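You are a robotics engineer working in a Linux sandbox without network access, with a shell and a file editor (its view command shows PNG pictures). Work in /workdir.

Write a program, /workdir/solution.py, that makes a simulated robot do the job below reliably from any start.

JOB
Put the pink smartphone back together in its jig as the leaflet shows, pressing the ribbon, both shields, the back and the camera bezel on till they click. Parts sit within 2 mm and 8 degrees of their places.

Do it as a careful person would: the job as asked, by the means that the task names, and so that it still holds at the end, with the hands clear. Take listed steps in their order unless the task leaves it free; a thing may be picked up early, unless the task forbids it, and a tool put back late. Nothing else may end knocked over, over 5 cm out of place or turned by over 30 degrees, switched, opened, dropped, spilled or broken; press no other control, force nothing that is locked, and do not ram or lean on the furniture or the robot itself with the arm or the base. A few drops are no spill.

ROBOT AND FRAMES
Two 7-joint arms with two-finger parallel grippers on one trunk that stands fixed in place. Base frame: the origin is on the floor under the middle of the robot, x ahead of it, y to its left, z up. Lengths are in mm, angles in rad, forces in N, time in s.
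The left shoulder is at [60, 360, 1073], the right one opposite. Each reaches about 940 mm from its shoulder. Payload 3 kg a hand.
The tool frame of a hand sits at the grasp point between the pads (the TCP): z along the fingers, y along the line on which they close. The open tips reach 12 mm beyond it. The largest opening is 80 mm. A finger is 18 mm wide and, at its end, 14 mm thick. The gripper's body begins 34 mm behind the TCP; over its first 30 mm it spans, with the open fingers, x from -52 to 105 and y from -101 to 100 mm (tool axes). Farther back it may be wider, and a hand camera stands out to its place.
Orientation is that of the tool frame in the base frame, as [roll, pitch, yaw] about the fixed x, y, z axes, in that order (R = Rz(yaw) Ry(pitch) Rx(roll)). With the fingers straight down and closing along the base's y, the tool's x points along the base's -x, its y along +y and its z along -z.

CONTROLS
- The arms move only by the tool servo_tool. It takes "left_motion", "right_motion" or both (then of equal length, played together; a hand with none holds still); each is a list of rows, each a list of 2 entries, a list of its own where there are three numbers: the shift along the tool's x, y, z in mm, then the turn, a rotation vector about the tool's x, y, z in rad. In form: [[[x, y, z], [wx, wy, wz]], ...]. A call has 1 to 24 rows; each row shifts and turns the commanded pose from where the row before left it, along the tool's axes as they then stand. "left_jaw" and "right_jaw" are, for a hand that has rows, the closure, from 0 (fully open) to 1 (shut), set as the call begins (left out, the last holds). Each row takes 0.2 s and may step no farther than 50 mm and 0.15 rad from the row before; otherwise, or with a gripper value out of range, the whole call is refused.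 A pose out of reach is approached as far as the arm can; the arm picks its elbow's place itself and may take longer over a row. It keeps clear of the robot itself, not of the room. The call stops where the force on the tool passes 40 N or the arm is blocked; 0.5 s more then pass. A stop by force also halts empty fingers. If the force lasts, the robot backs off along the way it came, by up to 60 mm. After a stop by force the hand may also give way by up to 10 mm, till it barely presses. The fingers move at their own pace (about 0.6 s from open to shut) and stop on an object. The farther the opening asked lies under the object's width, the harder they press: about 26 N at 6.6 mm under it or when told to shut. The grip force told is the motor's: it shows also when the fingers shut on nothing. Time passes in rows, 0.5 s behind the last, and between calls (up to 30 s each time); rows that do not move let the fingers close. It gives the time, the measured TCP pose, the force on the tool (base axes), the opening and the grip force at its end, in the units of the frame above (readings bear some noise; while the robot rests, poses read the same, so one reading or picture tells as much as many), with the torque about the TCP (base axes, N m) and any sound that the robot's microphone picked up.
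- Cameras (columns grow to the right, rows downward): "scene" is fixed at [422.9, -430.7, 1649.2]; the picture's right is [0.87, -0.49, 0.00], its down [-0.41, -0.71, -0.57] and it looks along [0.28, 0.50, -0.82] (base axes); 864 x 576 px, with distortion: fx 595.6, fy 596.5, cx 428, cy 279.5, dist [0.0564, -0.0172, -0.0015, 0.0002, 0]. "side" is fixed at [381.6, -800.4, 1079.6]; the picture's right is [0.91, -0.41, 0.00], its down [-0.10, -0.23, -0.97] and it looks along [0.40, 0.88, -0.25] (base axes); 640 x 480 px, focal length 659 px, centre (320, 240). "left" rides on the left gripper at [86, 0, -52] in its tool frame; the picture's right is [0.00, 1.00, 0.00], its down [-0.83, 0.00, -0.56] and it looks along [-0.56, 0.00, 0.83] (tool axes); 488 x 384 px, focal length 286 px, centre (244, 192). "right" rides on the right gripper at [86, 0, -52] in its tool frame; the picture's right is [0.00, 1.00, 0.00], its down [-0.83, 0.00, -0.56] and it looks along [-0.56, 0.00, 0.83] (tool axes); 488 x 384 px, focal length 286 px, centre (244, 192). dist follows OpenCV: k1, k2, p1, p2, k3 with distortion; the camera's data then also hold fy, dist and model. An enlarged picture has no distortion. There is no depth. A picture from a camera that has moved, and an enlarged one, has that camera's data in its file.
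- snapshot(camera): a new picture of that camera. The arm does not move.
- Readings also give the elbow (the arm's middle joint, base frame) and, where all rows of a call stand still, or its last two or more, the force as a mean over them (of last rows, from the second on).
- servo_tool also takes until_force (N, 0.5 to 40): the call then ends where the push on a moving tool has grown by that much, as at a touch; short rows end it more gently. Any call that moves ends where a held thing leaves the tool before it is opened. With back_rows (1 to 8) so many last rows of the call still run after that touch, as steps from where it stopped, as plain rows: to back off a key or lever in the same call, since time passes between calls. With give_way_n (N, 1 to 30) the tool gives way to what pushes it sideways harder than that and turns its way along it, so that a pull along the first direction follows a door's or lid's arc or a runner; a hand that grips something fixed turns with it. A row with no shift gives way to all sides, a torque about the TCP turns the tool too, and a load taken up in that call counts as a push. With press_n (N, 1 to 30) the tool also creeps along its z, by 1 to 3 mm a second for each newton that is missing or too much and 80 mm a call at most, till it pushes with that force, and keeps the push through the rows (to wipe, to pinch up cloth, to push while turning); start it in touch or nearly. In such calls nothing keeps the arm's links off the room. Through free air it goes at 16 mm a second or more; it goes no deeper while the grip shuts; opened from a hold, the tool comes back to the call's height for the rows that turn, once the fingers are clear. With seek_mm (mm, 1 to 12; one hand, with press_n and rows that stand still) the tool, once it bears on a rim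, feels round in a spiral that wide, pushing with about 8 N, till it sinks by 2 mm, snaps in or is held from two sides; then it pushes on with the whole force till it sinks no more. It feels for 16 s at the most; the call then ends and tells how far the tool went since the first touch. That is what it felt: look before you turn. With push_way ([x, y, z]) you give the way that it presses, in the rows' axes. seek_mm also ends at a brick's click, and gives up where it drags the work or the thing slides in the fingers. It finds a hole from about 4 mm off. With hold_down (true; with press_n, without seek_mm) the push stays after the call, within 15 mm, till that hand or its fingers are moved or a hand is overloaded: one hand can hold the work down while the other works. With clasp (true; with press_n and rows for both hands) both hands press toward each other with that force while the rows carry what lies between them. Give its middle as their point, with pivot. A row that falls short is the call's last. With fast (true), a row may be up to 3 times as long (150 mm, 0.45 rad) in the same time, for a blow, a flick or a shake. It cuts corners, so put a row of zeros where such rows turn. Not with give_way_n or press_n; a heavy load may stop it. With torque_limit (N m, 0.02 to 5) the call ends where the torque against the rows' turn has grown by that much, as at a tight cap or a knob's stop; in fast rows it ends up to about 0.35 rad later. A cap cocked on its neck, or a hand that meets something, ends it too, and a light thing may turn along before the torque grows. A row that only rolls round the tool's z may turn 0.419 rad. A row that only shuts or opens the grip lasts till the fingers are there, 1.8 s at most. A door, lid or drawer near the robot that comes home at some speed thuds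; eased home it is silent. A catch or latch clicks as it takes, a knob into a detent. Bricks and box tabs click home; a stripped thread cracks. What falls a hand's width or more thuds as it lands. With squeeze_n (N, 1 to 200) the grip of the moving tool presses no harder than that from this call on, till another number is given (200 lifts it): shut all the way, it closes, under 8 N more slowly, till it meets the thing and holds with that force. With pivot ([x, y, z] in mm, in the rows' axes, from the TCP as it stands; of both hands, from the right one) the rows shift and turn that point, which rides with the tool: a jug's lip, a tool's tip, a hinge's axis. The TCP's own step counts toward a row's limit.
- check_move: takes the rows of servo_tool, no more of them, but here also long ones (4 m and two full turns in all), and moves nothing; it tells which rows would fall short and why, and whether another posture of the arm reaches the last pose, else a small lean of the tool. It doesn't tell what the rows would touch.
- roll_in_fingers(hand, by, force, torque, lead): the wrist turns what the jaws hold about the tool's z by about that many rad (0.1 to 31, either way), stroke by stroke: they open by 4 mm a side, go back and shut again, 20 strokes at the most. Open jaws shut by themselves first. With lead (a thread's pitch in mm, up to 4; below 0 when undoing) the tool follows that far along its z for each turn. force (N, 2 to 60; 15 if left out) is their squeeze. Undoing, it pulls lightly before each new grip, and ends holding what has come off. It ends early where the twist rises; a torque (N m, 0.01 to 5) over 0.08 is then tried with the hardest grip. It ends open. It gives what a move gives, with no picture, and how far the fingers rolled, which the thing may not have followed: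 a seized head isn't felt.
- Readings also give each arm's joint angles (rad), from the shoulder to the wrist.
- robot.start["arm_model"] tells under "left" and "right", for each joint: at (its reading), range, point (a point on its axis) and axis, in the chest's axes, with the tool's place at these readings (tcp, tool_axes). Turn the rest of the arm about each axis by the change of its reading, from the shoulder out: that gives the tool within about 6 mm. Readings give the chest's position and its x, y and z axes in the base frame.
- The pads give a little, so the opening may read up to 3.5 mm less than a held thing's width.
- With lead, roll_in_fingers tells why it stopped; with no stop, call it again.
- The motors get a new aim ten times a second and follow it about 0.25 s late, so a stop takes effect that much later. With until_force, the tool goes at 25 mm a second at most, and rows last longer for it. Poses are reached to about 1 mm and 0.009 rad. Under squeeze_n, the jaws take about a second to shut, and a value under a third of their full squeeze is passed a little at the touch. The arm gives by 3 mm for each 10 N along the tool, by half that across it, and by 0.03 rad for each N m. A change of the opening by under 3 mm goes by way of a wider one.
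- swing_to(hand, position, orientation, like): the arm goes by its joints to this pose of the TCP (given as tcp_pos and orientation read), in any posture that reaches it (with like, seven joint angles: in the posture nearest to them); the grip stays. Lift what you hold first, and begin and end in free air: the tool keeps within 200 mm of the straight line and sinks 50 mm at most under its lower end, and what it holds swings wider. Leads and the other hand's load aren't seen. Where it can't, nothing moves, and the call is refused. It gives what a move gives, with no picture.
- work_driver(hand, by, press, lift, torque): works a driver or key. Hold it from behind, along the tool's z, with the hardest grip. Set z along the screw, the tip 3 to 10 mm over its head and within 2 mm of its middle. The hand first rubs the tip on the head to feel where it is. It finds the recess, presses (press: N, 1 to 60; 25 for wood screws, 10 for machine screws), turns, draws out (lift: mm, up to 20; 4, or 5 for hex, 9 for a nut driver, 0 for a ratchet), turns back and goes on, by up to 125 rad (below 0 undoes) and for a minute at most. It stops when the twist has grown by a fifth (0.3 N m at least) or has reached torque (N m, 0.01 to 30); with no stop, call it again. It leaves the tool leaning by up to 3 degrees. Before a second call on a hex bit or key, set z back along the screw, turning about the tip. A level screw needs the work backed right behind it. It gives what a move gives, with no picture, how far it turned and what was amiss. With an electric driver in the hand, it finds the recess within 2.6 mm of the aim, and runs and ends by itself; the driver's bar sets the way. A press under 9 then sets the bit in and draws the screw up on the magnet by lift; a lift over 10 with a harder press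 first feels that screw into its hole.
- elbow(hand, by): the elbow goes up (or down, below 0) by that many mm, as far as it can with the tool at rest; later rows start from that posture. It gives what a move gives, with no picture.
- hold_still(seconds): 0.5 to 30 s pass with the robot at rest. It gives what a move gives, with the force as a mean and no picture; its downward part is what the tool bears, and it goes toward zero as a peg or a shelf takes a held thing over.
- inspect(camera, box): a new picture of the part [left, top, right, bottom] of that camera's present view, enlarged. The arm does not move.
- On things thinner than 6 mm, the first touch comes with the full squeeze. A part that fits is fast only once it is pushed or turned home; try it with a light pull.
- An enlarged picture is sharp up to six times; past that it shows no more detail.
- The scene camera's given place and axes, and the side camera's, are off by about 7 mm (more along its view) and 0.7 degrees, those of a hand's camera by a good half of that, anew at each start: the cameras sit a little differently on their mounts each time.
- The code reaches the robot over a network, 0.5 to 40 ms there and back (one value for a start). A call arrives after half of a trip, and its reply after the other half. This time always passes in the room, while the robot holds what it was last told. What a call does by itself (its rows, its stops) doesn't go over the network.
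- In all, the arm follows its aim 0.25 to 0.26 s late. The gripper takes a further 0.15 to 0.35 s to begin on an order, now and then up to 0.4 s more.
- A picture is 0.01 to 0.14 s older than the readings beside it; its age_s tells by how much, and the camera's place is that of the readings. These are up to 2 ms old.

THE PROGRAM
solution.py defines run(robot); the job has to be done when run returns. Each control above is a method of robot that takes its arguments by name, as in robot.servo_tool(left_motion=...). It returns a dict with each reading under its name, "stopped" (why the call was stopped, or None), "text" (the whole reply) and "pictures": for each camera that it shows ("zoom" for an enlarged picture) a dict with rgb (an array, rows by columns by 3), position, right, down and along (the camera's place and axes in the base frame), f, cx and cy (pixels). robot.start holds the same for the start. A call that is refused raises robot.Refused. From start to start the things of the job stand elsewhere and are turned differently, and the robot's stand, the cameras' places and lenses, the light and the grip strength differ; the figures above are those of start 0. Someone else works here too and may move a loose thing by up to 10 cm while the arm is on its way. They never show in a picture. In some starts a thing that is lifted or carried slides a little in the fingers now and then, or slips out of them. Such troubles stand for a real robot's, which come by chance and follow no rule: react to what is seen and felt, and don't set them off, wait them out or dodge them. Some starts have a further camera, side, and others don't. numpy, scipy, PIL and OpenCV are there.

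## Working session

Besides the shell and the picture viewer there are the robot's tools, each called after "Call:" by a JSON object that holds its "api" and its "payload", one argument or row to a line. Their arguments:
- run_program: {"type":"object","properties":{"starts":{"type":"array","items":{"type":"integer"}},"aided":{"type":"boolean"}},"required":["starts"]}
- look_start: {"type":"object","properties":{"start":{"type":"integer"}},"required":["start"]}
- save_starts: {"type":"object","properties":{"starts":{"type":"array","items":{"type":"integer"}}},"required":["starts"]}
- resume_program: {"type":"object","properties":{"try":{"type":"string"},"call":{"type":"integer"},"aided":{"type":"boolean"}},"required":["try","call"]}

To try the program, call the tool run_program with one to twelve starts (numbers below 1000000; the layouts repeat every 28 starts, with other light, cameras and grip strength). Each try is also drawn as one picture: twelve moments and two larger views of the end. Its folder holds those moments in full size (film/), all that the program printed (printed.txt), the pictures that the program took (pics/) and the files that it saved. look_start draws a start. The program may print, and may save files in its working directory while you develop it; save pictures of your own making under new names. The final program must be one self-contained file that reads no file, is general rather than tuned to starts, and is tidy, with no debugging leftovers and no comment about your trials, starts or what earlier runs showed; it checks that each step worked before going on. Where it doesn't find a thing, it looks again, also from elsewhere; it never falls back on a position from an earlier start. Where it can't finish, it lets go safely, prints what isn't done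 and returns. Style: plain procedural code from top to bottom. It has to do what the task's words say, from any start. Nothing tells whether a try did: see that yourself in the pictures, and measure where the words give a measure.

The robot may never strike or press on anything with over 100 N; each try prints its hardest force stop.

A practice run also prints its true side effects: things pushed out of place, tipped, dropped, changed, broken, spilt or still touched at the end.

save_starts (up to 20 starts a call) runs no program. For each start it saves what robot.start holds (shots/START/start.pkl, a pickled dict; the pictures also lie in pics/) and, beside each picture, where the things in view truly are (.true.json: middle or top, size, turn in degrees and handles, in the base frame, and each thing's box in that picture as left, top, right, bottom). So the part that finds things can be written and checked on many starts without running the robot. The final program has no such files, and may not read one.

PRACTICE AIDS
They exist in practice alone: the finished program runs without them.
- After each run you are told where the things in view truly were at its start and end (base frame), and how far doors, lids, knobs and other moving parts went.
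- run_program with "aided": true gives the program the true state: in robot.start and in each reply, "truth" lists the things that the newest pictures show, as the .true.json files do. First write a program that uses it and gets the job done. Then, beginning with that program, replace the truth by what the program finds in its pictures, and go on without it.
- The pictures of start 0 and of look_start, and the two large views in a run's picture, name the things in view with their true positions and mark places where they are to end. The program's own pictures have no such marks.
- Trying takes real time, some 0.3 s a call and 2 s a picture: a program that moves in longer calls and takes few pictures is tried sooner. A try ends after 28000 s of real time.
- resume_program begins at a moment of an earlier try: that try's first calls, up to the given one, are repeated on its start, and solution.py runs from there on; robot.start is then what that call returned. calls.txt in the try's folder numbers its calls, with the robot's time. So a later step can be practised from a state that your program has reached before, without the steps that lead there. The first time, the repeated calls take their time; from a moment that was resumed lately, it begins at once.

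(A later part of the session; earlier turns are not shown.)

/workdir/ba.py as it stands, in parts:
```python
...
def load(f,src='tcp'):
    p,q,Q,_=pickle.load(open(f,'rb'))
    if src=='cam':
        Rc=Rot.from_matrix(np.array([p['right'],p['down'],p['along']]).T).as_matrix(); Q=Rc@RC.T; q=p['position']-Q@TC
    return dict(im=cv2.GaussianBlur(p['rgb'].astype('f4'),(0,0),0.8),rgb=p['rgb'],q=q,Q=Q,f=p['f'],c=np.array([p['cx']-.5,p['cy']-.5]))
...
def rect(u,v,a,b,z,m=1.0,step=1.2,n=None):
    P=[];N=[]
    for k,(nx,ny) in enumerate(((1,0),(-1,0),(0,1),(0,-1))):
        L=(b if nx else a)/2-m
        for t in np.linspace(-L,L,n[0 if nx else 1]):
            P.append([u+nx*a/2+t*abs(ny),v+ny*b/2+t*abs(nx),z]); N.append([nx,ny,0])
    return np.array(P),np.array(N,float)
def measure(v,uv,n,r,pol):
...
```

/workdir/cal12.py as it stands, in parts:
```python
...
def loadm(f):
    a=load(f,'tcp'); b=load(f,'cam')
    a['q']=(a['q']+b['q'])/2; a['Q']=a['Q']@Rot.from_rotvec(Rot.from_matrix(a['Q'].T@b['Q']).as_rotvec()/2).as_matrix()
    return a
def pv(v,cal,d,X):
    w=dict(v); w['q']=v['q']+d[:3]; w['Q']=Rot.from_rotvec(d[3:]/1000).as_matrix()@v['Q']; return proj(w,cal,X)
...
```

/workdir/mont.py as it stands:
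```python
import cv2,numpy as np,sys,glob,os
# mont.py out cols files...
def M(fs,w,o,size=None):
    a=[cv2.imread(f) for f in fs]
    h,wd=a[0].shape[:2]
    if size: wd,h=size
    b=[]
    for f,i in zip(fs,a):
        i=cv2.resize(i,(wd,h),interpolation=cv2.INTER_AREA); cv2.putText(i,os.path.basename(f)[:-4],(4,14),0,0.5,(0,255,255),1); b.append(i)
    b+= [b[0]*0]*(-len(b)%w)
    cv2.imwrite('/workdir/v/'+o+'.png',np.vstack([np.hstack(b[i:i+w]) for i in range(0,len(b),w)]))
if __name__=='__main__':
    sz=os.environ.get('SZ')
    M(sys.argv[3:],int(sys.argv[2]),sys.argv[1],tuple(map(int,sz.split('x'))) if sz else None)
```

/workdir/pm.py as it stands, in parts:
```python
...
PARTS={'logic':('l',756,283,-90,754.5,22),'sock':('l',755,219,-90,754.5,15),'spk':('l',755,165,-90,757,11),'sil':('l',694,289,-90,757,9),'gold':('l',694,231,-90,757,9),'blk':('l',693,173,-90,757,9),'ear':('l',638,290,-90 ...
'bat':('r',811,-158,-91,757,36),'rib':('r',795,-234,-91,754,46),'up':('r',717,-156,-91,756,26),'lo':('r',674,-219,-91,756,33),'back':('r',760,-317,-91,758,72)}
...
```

View /workdir/v/a.png

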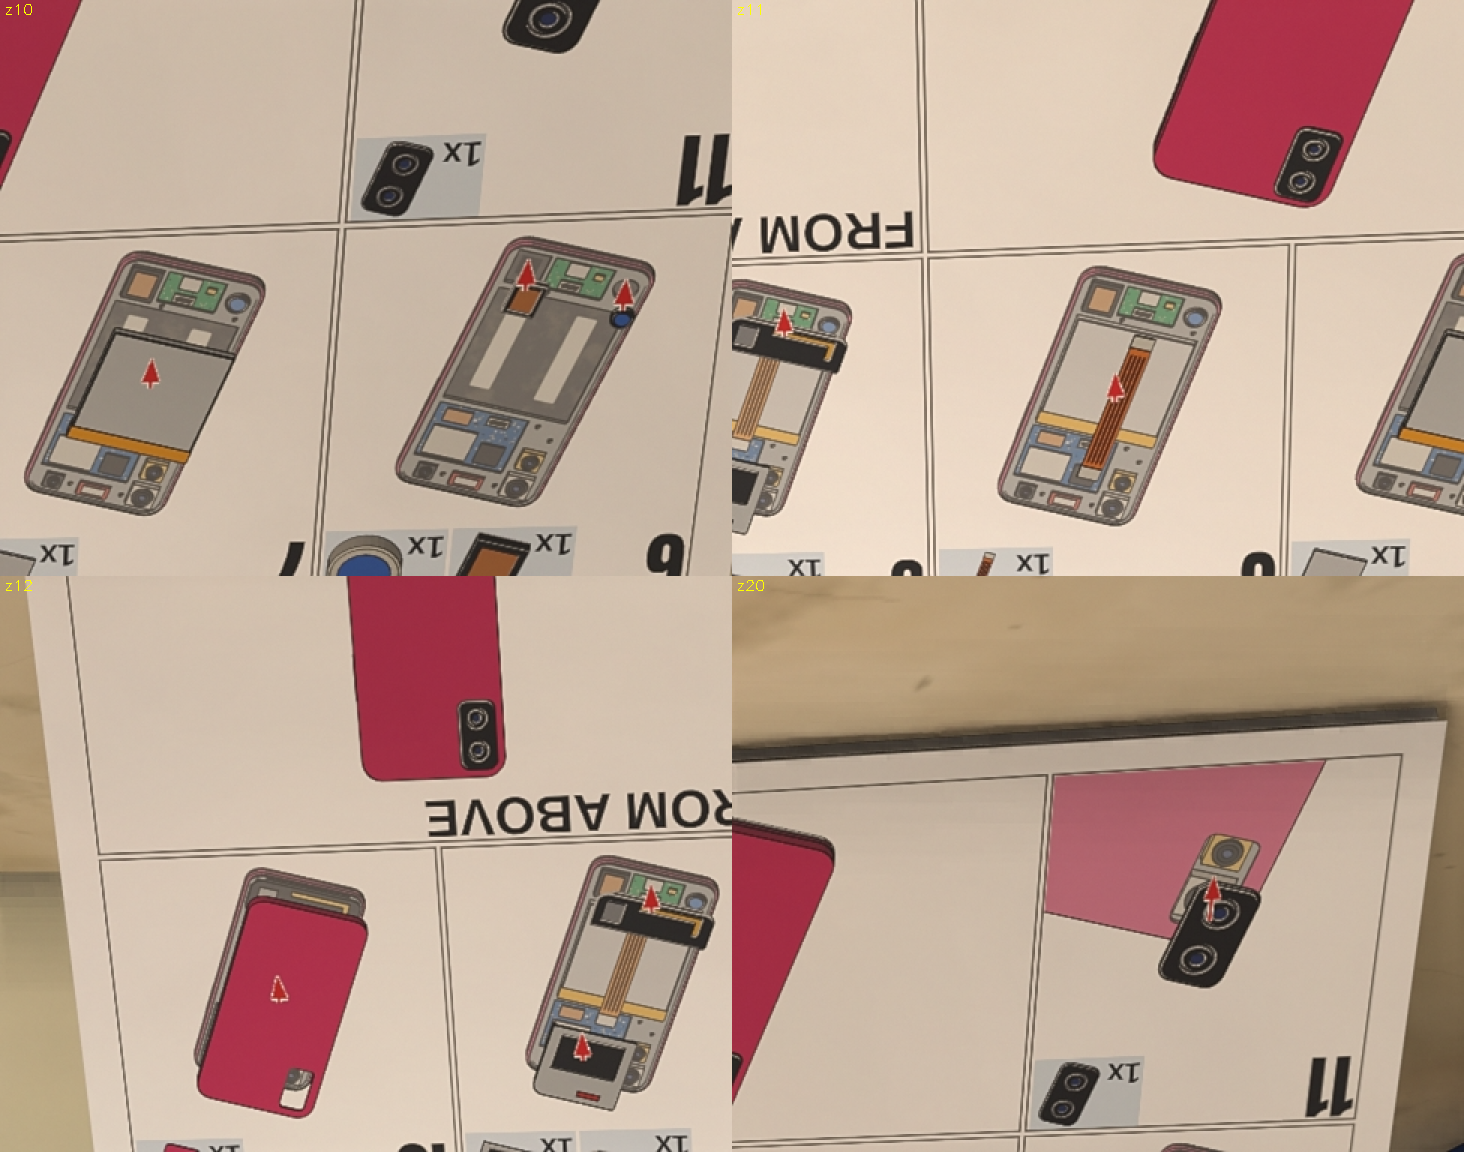

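View /workdir/v/b.png

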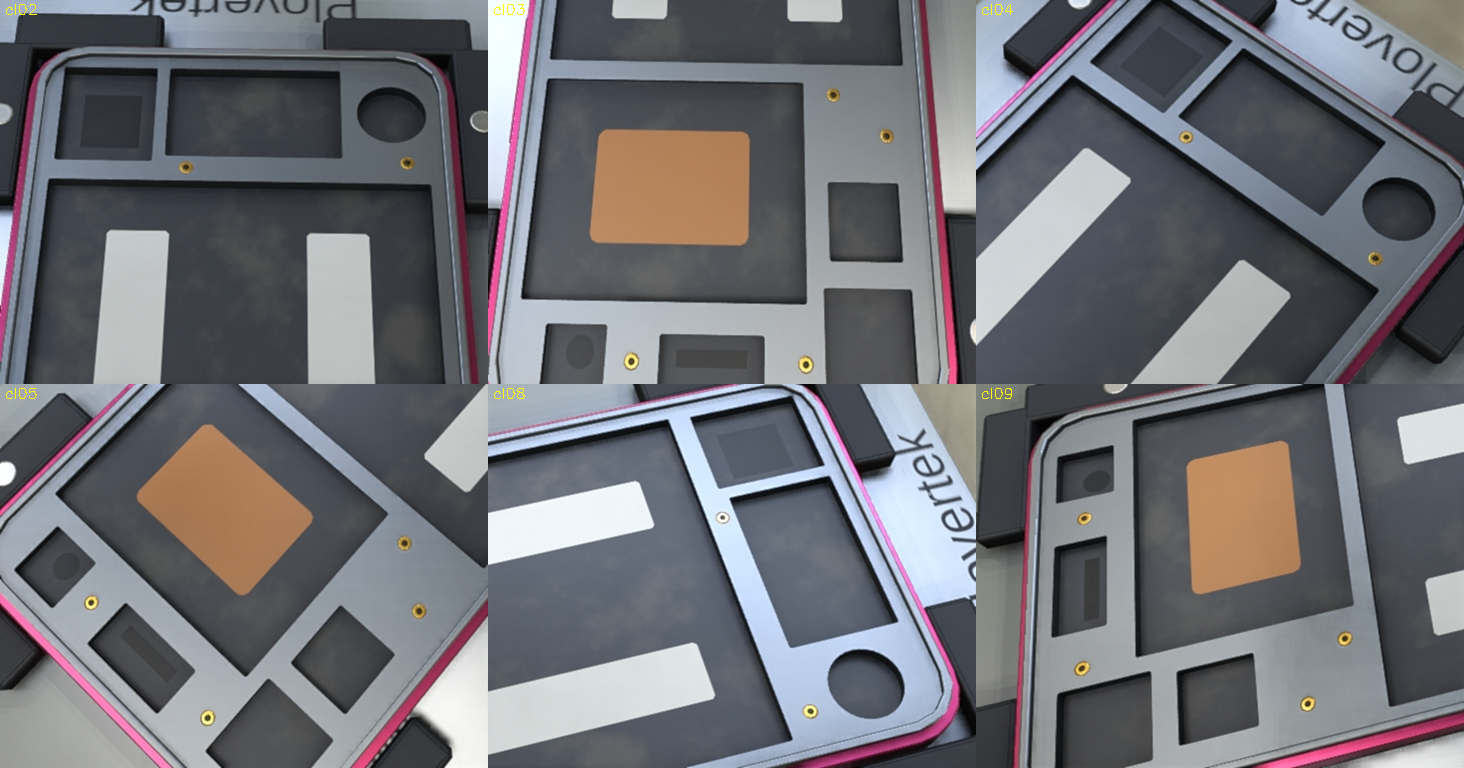

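```bash
cd /workdir; cat > pm2.py <<'EOF'
from pm import *
import sys
# (u,v,lu,lv,z0,z1,pol,margin)  lv=0: circle of diameter lu
M={
'logic':[(0,0,30,40,0,1,0,1.5),(-11.2,8,4.6,9.6,1,2,-1,.6),(-11.2,8,1.6,7.6,2,2,1,.4),(5,-8,16,20,1,2.2,0,1),(7,11,11,11,1,2,0,1),(-9.7,-10,7,12,1,1.8,0,1)],
'sock':[(0,0,16,26,0,1,0,1.2),(4.5,-2,4.6,9.6,1,2,-1,.6),(4.5,-2,1.6,7.6,2,2,1,.4),(-3,8,3,4,1,2,0,.8)],
'spk':[(0,0,17,14,.5,3.3,1,1.5),(0,0,13,10,3.8,3.8,-1,1)],
'sil':[(0,0,12,12,0,3.6,0,1.2),(0,0,9.6,0,4,4.6,1,0),(0,0,6.8,0,4.8,4.8,1,0)],
'gold':[(0,0,10,10,0,3.6,0,1.2),(0,0,7.6,0,4,4.6,1,0),(0,0,5.2,0,4.8,4.8,1,0)],
'blk':[(0,0,8,8,0,2.8,1,1.2),(0,0,3.8,0,4,4,1,0)],
'ear':[(0,0,7,14,.4,2.4,0,1.2),(0,0,4,10.6,2.8,2.8,0,.8)],
'coin':[(0,0,10,0,0,2.6,0,0),(0,0,7.2,0,3,3,0,0)],
'bez':[(0,0,30.4,16.4,2.8,2.8,1,5),(7.3,0,9,0,3,3,-1,0),(-7.3,0,9,0,3,3,-1,0),(7.3,0,3.6,0,3,3,0,0),(-7.3,0,3.6,0,3,3,0,0)],
'bat':[(0,0,62,56,.3,3.7,0,2),(-21,-11.5,8.6,23,4,4,-1,1)],
'rib':[(0,0,85,10,1,1,0,9),(39,0,7,10,-1,1,0,1),(-39,0,7,10,-1,1,0,1)],
'up':[(0,0,45,44,2.5,3,0,7),(-7,0,22,34,3,3,1,1),(17,6.7,3,12,3,3,0,.6)],
'lo':[(0,0,20,60,2.5,3,0,6),(0,-20.8,12,10,3,3,-1,1),(-6.3,7.7,3,32,3,3,-1,4)],
'back':[(0,0,138,66,0,5,0,11),(49.75,20.8,28.5,14.5,5,5,0,4)],
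}
def pts(prims,eye,ns):
    P=[];N=[];pol=[];K=[]
    for k,((u,v,a,b,z0,z1,p,m),n) in enumerate(zip(prims,ns)):
        if n[2]:
            t=np.arange(32)*np.pi/16; nn=np.c_[np.cos(t),np.sin(t),0*t]; pp=nn*a/2+[u,v,0]
        else: pp,nn=rect(u,v,a,b,0,m=m,n=n[:2])
        near=((eye-pp)*nn).sum(1)>0
        pp[:,2]=np.where(near,z0,z1); P.append(pp);N.append(nn);pol+= [p]*len(pp); K+=[k]*len(pp)
    return np.vstack(P),np.vstack(N),np.array(pol),np.array(K)
OFF={'logic':(-.1,-.5),'sock':(.5,-.2),'spk':(.3,-.3),'sil':(-.2,0),'gold':(-.4,0),'blk':(.5,0),'ear':(-.1,-1.3),'coin':(-.4,.3),'bez':(.3,-.6),'bat':(0,-.3),'rib':(.5,-.1),'up':(-.2,0),'lo':(-.3,-.5),'back':(0,-.5)}
out=[]
for name in (sys.argv[1:] or M):
    h,x,yy,yaw,z,half=PARTS[name]; cal=CAL[h]
    V=[loadm(f'runs/012_start1/{name}{j}.pkl') for j in range(4)]
    G0=np.array(M[name],float); ns=[(max(2,int((g[3]-2*g[7])/.8)),max(2,int((g[2]-2*g[7])/.8)),g[3]==0) for g in G0]
    ns=[(min(a,25) if G0[k,3]>2*G0[k,7] else 0,min(b,25) if G0[k,2]>2*G0[k,7] else 0,c) for k,(a,b,c) in enumerate(ns)]
    flat=G0[:,4]==G0[:,5]
    X=np.r_[x+OFF[name][0],yy+OFF[name][1],np.radians(yaw+90),np.zeros(24),G0[:,:6].ravel()]
    def W(X,i):
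        G=G0.copy(); G[:,:6]=X[27:].reshape(-1,6); G[flat,4]=G[flat,5]
        R=Rot.from_euler('z',X[2]).as_matrix(); o=np.r_[X[:2],753]
        eye=(V[i]['q']+V[i]['Q']@TC-np.r_[x,yy,753])
        P,N,pol,K=pts(G,eye,ns); return P@R.T+o,N@R.T,pol,K
    def pj(X,i,P): return pv(V[i],cal,X[3+6*i:9+6*i],P)
    for it,r in enumerate([8,6,5,4,3,3]):
        Ms=[]
        for i,v in enumerate(V):
            P,N,pol,K=W(X,i)
            uv=pj(X,i,P); t=pj(X,i,P+.1*np.cross([0,0,1],N))-uv; n=t[:,::-1]*[1,-1]; n/=np.linalg.norm(n,axis=1)[:,None]
            n*=np.sign(((pj(X,i,P+.1*N)-uv)*n).sum(1))[:,None]
            m,ok=measure(v,uv,n,r,pol); Ms.append((m[ok],n[ok],ok,K))
        def res(X,sep=False):
            o=[((pj(X,i,W(X,i)[0][ok])-m)*n).sum(1) for i,(m,n,ok,K) in enumerate(Ms)]
            if sep: return o
            wt=np.ones((len(G0),6))*(1 if it>0 else 30); wt[0,:2]=1000
            if len(G0[0]) and name in ('sil','gold','blk','coin','ear','spk'): wt[:,:2]=1000
            return np.concatenate(o+[X[3:27]*np.tile([1/.1]*3+[1/.7]*3,4)*2,(X[27:]-G0[:,:6].ravel())*wt.ravel()])
        X=least_squares(res,X,loss='soft_l1',f_scale=.5,max_nfev=10,x_scale=np.r_[1,1,.02,np.ones(len(X)-3)]).x
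    o=res(X,True)
    print(name,X[:2],np.degrees(X[2]).round(2),'dz',X[3:27].reshape(4,6)[:,:3].ravel().round(2))
    for k,g in enumerate(X[27:].reshape(-1,6)):
        e=np.concatenate([a[K[ok]==k] for a,(m,n,ok,K) in zip(o,Ms)]); tot=sum((K==k).sum() for _,_,_,K in Ms)
        print('   ',g.round(2),'n %d/%d med %.2f out %.2f'%(len(e),tot,np.median(np.abs(e)),(np.abs(e)>1).mean()))
    row=[]
    for i,v in enumerate(V):
        im=v['rgb'][...,::-1].copy()
        for p in pj(X,i,W(X,i)[0]): cv2.circle(im,tuple(np.round(p*16).astype(int)),12,(0,0,255) if name not in('ear','back') else (0,255,0),-1,cv2.LINE_AA,4)
        row.append(im[::-1,::-1])
    cv2.imwrite(f'v/m_{name}.png',np.hstack(row[:3]))
EOF
time python3 pm2.py; python3 mont.py a 1 v/m_{logic,sock,sil,gold}.png
```

```text
logic [755.879 282.392] -0.3 dz [-0.01  0.   -0.2   0.02 -0.33  0.01 -0.    0.55  0.73 -0.   -0.   -0.02]
    [-0.   -0.   29.98 39.82  0.39  1.12] n 391/400 med 0.29 out 0.27
    [-11.1    8.06   4.49   9.49   2.18   2.1 ] n 112/112 med 0.23 out 0.04
    [-11.08   8.08   1.52   7.42   2.     2.31] n 80/80 med 0.14 out 0.03
    [ 4.93 -7.91 15.67 19.66  2.15  2.28] n 307/312 med 0.33 out 0.18
    [ 6.95 11.05 10.96 10.97  1.56  1.82] n 175/176 med 0.28 out 0.11
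    [-9.63 -9.88  6.76 11.59  1.94  1.97] n 144/144 med 0.40 out 0.18
sock [755.386 218.675] -0.3 dz [-0.11 -0.07 -0.04  0.04 -0.02  0.01  0.    0.03 -0.03 -0.    0.03  0.3 ]
    [ 0.    0.   15.9  25.92  0.11  1.06] n 328/336 med 0.26 out 0.22
    [ 4.51 -2.02  4.43  9.42  2.16  2.11] n 112/112 med 0.17 out 0.01
    [ 4.49 -2.01  1.54  7.45  2.    2.26] n 80/80 med 0.14 out 0.00
    [-3.01  8.02  2.72  3.7   1.95  1.96] n 32/32 med 0.35 out 0.19
spk [755.036 164.381] -0.24 dz [-0.24 -0.22  0.01  0.    0.05 -0.01  0.01 -0.04  0.02  0.01  0.07 -0.02]
    [ 0.    0.   16.78 13.73  0.45  2.94] n 240/240 med 0.30 out 0.14
    [-0.   -0.   12.95  9.67  3.8   3.68] n 171/184 med 0.49 out 0.15
sil [693.697 288.812] -0.36 dz [-0.01 -0.23  0.01 -0.01  0.03 -0.03  0.11  0.01  0.   -0.01 -0.01  0.  ]
    [-0.    0.   11.79 11.82  0.98  3.6 ] n 174/176 med 0.53 out 0.36
    [ 0.   -0.    9.47 -0.    4.38  5.19] n 128/128 med 0.39 out 0.10
    [0.   0.   6.53 0.   4.8  5.15] n 123/128 med 0.57 out 0.34
gold [693.455 230.963] -0.36 dz [-0.06 -0.03 -0.    0.08  0.17 -0.01  0.05  0.01 -0.   -0.06 -0.02  0.01]
    [-0.    0.    9.42  9.45 -0.05  3.98] n 143/144 med 0.47 out 0.36
    [ 0.   -0.    7.48 -0.    4.4   5.19] n 126/128 med 0.25 out 0.02
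    [0.   0.   5.16 0.   4.8  5.16] n 120/128 med 0.46 out 0.27
blk [693.248 172.925] -0.08 dz [-0.19 -0.08  0.   -0.    0.03 -0.01  0.01 -0.02  0.02  0.03  0.05 -0.01]
    [-0.   -0.    7.77  7.75  0.19  2.52] n 96/96 med 0.22 out 0.01
    [ 0.    0.    3.83 -0.    4.    3.87] n 118/128 med 0.29 out 0.08
ear [637.827 289.168] -0.17 dz [-0.02  0.49  0.    0.08  0.03 -0.01  0.   -0.03  0.03 -0.01 -0.08 -0.01]
    [ 0.   -0.    6.81 13.8   0.37  2.47] n 152/152 med 0.33 out 0.10
    [-0.    0.    4.16 10.49  2.8   3.21] n 103/104 med 0.30 out 0.09
coin [637.544 231.199] 3.36 dz [ 0.   -0.15  0.01 -0.05 -0.12  0.03  0.01  0.11 -0.05  0.01  0.17 -0.  ]
    [-0.    0.    9.75  0.    0.2   3.16] n 119/128 med 0.58 out 0.25
    [ 0.   -0.    7.17 -0.    3.    3.38] n 128/128 med 0.24 out 0.02
bez [637.224 173.139] -0.34 dz [ 0.01 -0.22 -0.    0.05 -0.02  0.06 -0.01  0.02 -0.02 -0.04  0.05 -0.  ]
    [ 0.   -0.   29.96 15.94  2.8   2.66] n 256/256 med 0.17 out 0.06
    [ 7.29  0.03  9.11 -0.    3.    2.71] n 128/128 med 0.32 out 0.07
    [-7.31  0.02  9.12 -0.    3.    2.73] n 128/128 med 0.31 out 0.08
    [ 7.26  0.14  3.36 -0.    3.    2.83] n 116/128 med 1.14 out 0.56
    [-7.28 -0.03  3.14 -0.    3.    2.84] n 117/128 med 0.53 out 0.35
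bat [ 810.758 -158.407] -1.15 dz [-0.15 -0.05  0.01 -0.43 -0.37 -0.7   0.33  0.05  0.01  0.15  0.2   0.01]
    [ 0.    0.   62.26 56.33  3.17  2.99] n 391/400 med 0.17 out 0.08
    [-21.22 -11.56   8.75  23.07   4.     3.62] n 264/264 med 0.16 out 0.00
rib [ 795.44  -234.146] -1.09 dz [-0.02  0.01  0.01  0.01 -0.02  0.02 -0.02  0.04 -0.03  0.16 -0.02  0.  ]
    [-0.    0.   85.   10.07  1.    0.08] n 200/200 med 0.13 out 0.01
    [39.11 -0.02  6.7   9.86 -1.07 -1.03] n 116/128 med 0.24 out 0.03
    [-39.11  -0.06   7.03   9.91  -0.74  -0.84] n 128/128 med 0.15 out 0.00
up [ 716.849 -156.544] -1.08 dz [ 0.05 -0.02  0.06 -0.    0.01  0.11  0.01 -0.02 -0.09 -0.08  0.03 -0.07]
    [-0.   -0.   44.79 43.98  2.82  2.96] n 400/400 med 0.15 out 0.00
    [-7.01  0.01 22.   34.04  3.    3.  ] n 400/400 med 0.06 out 0.00
    [17.06  7.01  2.97 11.99  3.    3.04] n 120/120 med 0.10 out 0.00
lo [ 673.611 -219.753] -1.1 dz [ 0.01 -0.19 -0.01 -0.19  0.07  0.02 -0.    0.01  0.    0.03 -0.01 -0.01]
    [-0.   -0.   20.48 60.19  3.64  2.85] n 280/280 med 0.19 out 0.11
    [  0.02 -20.49  12.01  10.01   3.     3.31] n 176/176 med 0.10 out 0.00
    [-5.99  7.7   3.07 32.    3.    3.25] n 200/200 med 0.18 out 0.00
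back [ 759.951 -317.509] -1.09 dz [ 0.06 -0.    0.   -0.08  0.02 -0.02  0.11 -0.04 -0.01 -0.08  0.01  0.07]
    [ -0.    -0.   137.79  65.95   3.77   5.29] n 400/400 med 0.19 out 0.12
    [49.95 21.12 28.19 14.17  5.    4.77] n 264/264 med 0.26 out 0.03
real	1m16.392s
user	1m15.432s
sys	0m0.367s
```

View /workdir/v/a.png

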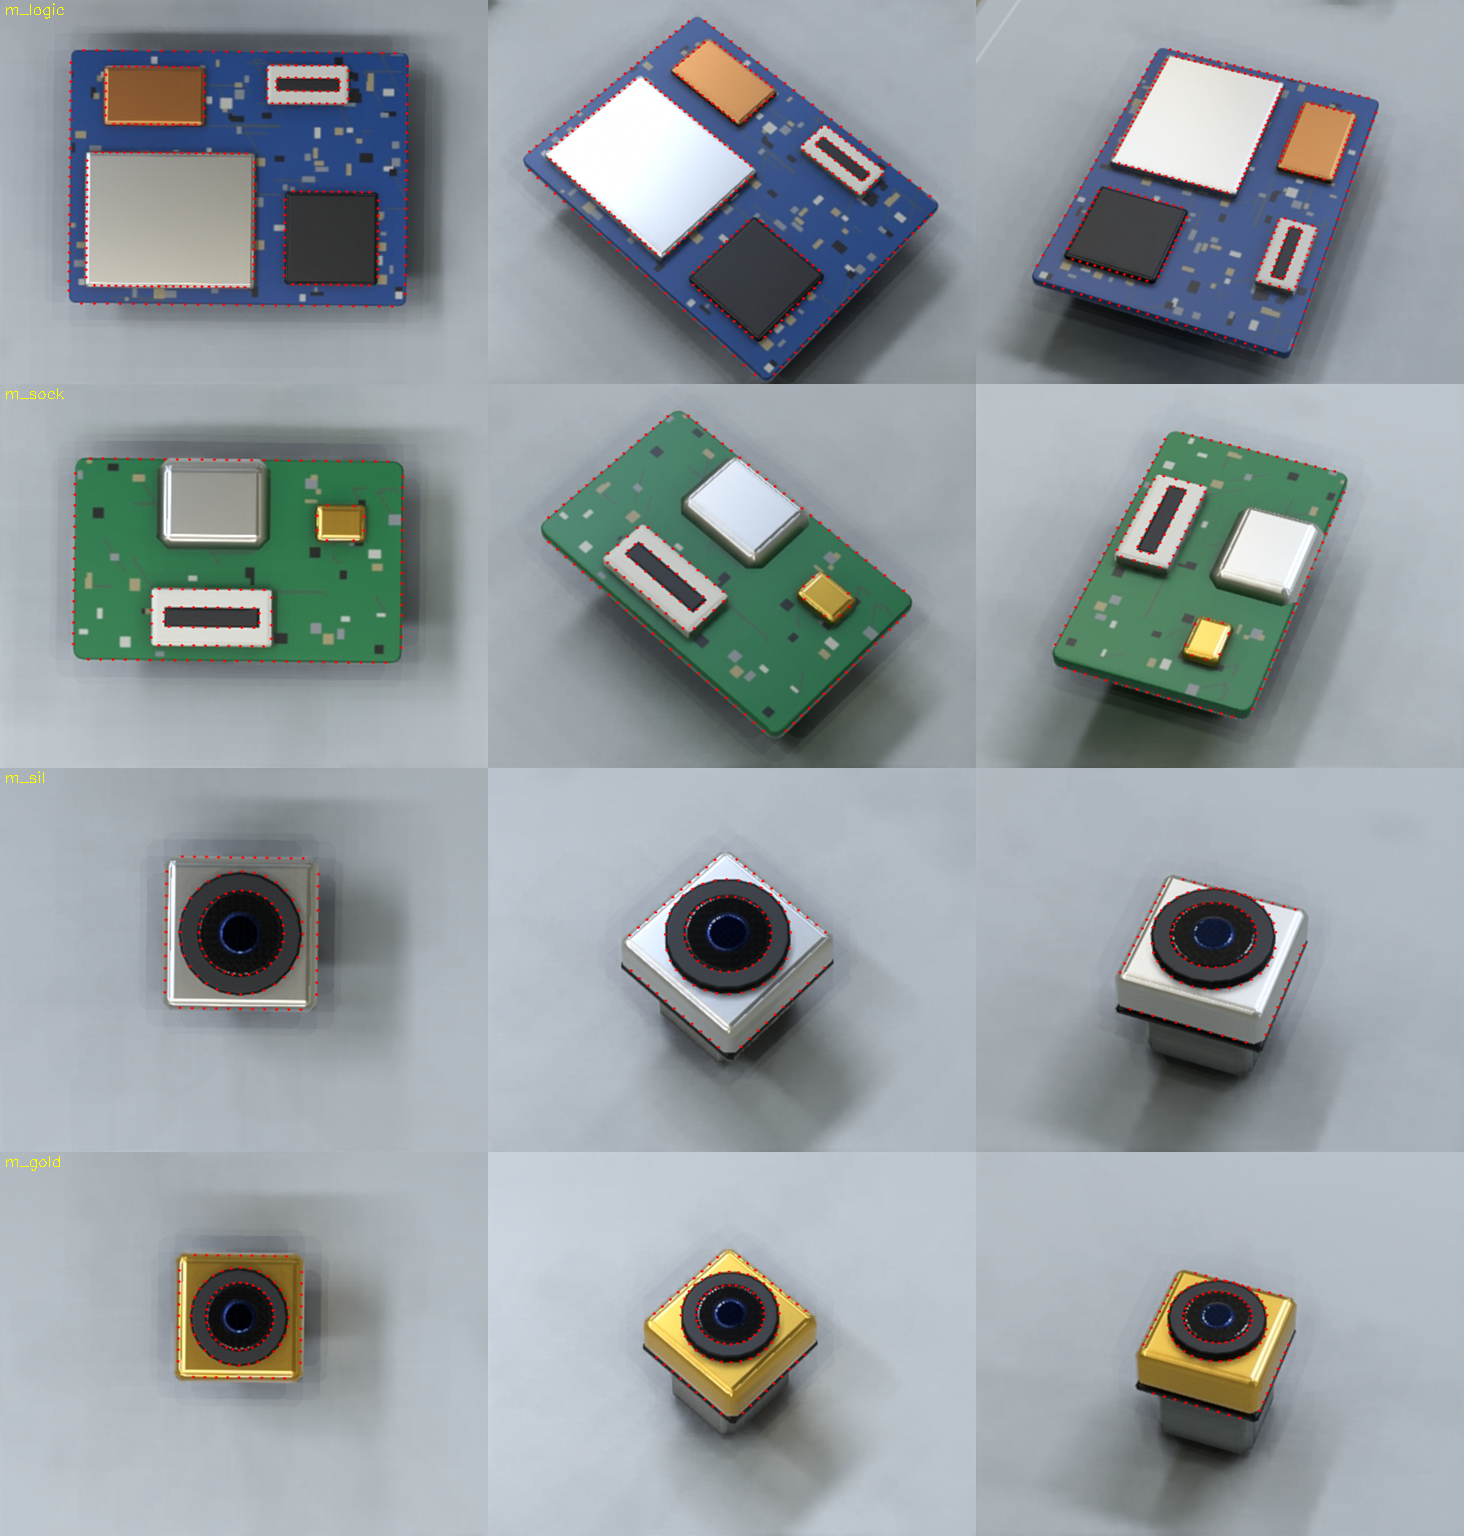

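```bash
mkdir -p /workdir/src; cd /workdir; python3 - <<'EOF'
import pickle,numpy as np
from scipy.spatial.transform import Rotation as Rot
np.set_printoptions(precision=2,suppress=True,linewidth=200)
for k in range(0,28,2):
    s=pickle.load(open(f'shots/{k}/start.pkl','rb'))
    o=[]
    for h in('left','right'):
        p=s['pictures'][h]; Q=Rot.from_euler('xyz',s[h+'_orientation']).as_matrix(); q=np.array(s[h+'_tcp_pos'])
        o+=[q,Q.T@(np.array(p['position'])-q),round(p['f'],1),p['rgb'].shape[:2]]
    print(k,*o,np.array(s['chest position']),list(s['pictures']))
print(s.keys(), s['pictures']['scene'].keys())
import json
for k in range(28):
    T={}
    import glob
    for f in glob.glob(f'shots/{k}/pics/*.true.json'):
        j=json.load(open(f)); j=j if isinstance(j,list) else j.get('things',j)
        for t in j: T[t['name']]=t
    if k==0: print(list(T)); print(T['pink phone chassis'])
EOF
cat runs/012_start1/calls.txt | head -8
```

```text
0 [ 585.9  297.4 1022.2] [ 86.8    0.58 -52.1 ] 286.0 (384, 488) [ 478.7  -79.  1069.7] [ 86.4   0.4 -51.8] 286.0 (384, 488) [  -0.1    0.1 1073. ] ['scene', 'right', 'left', 'side']
2 [ 464.8  322.9 1039.3] [ 86.7   -0.63 -52.2 ] 286.0 (384, 488) [ 575.9 -115.4  999.7] [ 86.3  -0.6 -52. ] 286.0 (384, 488) [   0.    -0.1 1073. ] ['scene', 'right', 'left', 'side']
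4 [ 473.7  381.  1011.4] [ 87.     0.12 -51.8 ] 286.0 (384, 488) [ 481.1  -62.2 1034.2] [ 86.5    0.23 -52.1 ] 286.0 (384, 488) [  -0.    -0.3 1073.1] ['scene', 'right', 'left', 'side']
6 [ 604.9  201.  1055.6] [ 86.6   -0.71 -52.  ] 286.0 (384, 488) [ 571.6 -308.7 1083.3] [ 86.2   -0.36 -51.6 ] 286.0 (384, 488) [  -0.1   -0.1 1072.9] ['scene', 'right', 'left', 'side']
8 [ 627.7  280.9 1070.6] [ 86.9   -0.22 -51.8 ] 286.0 (384, 488) [ 508.6 -173.9  998.3] [ 86.4    0.02 -51.8 ] 286.0 (384, 488) [  -0.2   -0.1 1073. ] ['scene', 'right', 'left', 'side']
10 [ 542.5  263.3 1077.2] [ 86.     0.43 -52.  ] 286.0 (384, 488) [ 556.  -173.3 1055.1] [ 86.3   -0.17 -52.2 ] 286.0 (384, 488) [   0.2   -0.1 1073. ] ['scene', 'right', 'left', 'side']
12 [ 529.5  340.8 1043.3] [ 86.5   -0.83 -52.2 ] 286.0 (384, 488) [480.8 -64.3 993.1] [ 86.1  -0.3 -51.6] 286.0 (384, 488) [  -0.     0.2 1073.1] ['scene', 'right', 'left', 'side']
14 [ 415.9  335.9 1090.3] [ 86.1   -0.48 -51.7 ] 286.0 (384, 488) [ 408.7  -37.1 1047.4] [ 86.2   -0.33 -51.9 ] 286.0 (384, 488) [  -0.1    0.  1072.9] ['scene', 'right', 'left', 'side']
16 [ 600.4  345.7 1026.2] [ 87.4    0.19 -51.6 ] 286.0 (384, 488) [ 544.2 -196.2 1081.5] [ 86.6    0.09 -52.  ] 286.0 (384, 488) [   0.    -0.2 1073.1] ['scene', 'right', 'left', 'side']
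18 [613.8 253.4 993.3] [ 85.95  -0.17 -51.71] 286.0 (384, 488) [ 611.5 -330.5 1016.7] [ 86.3   -0.22 -51.7 ] 286.0 (384, 488) [   0.1   -0.  1073. ] ['scene', 'right', 'left', 'side']
20 [ 286.9  713.1 1006.8] [ 85.6    0.23 -52.1 ] 286.0 (384, 488) [ 531.5 -107.4 1063.8] [ 86.2   -0.01 -52.3 ] 286.0 (384, 488) [  -0.1    0.  1072.9] ['scene', 'right', 'left', 'side']
22 [ 579.7  388.8 1013.7] [ 85.7   -0.27 -51.9 ] 286.0 (384, 488) [ 585.  -141.2 1069.4] [ 86.2   -0.03 -51.7 ] 286.0 (384, 488) [  -0.1    0.1 1073.1] ['scene', 'right', 'left', 'side']
24 [ 480.2  230.  1040.6] [ 83.6   -0.31 -48.2 ] 286.0 (384, 488) [ 516.8 -147.9  992.4] [ 86.2   -0.06 -52.  ] 286.0 (384, 488) [   0.1    0.2 1072.9] ['scene', 'right', 'left', 'side']
26 [ 580.2  295.7 1040.7] [ 87.2   -0.02 -51.8 ] 286.0 (384, 488) [ 628.1 -295.2 1027.9] [ 86.6   -0.08 -51.9 ] 286.0 (384, 488) [   0.2   -0.2 1072.9] ['scene', 'right', 'left', 'side']
dict_keys(['stopped', 'text', 'time_s', 'left_tcp_pos', 'left_orientation', 'left_wrist_force', 'left_wrist_torque', 'left_grip_width', 'left_grasp_force', 'left_joint angles', 'left_elbow', 'right_tcp_pos', 'right_orientation', 'right_wrist_force', 'right_wrist_torque', 'right_grip_width', 'right_grasp_force', 'right_joint angles', 'right_elbow', 'chest position', 'chest axes', 'pictures', 'arm_model']) dict_keys(['position', 'right', 'down', 'along', 'f', 'cx', 'cy', 'fy', 'dist', 'model', 'age_s', 'rgb'])
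['blue logic board', 'green socket board', 'loudspeaker module', 'large silver camera', 'gold wide camera', 'small black camera', 'red earpiece', 'coin motor', 'silver flat battery', 'orange ribbon strip', 'steel upper shield', 'black lower shield', 'pink back shell', 'camera bezel', 'white sorting board', 'pink phone chassis']
{'name': 'pink phone chassis', 'centre': [815.0, 80.0, 757.0], 'size': [66.0, 138.0, 6.0], 'yaw': -90.0, 'tilt': 0, 'foot_top_z': [754.0, 760.0], 'box': [68, 212, 133, 278]}
1 1.4 s servo_tool
2 3.5 s servo_tool
3 5.3 s servo_tool
4 8.6 s servo_tool
5 11.9 s servo_tool
6 14.4 s servo_tool
7 14.4 s inspect
8 14.5 s inspect
```

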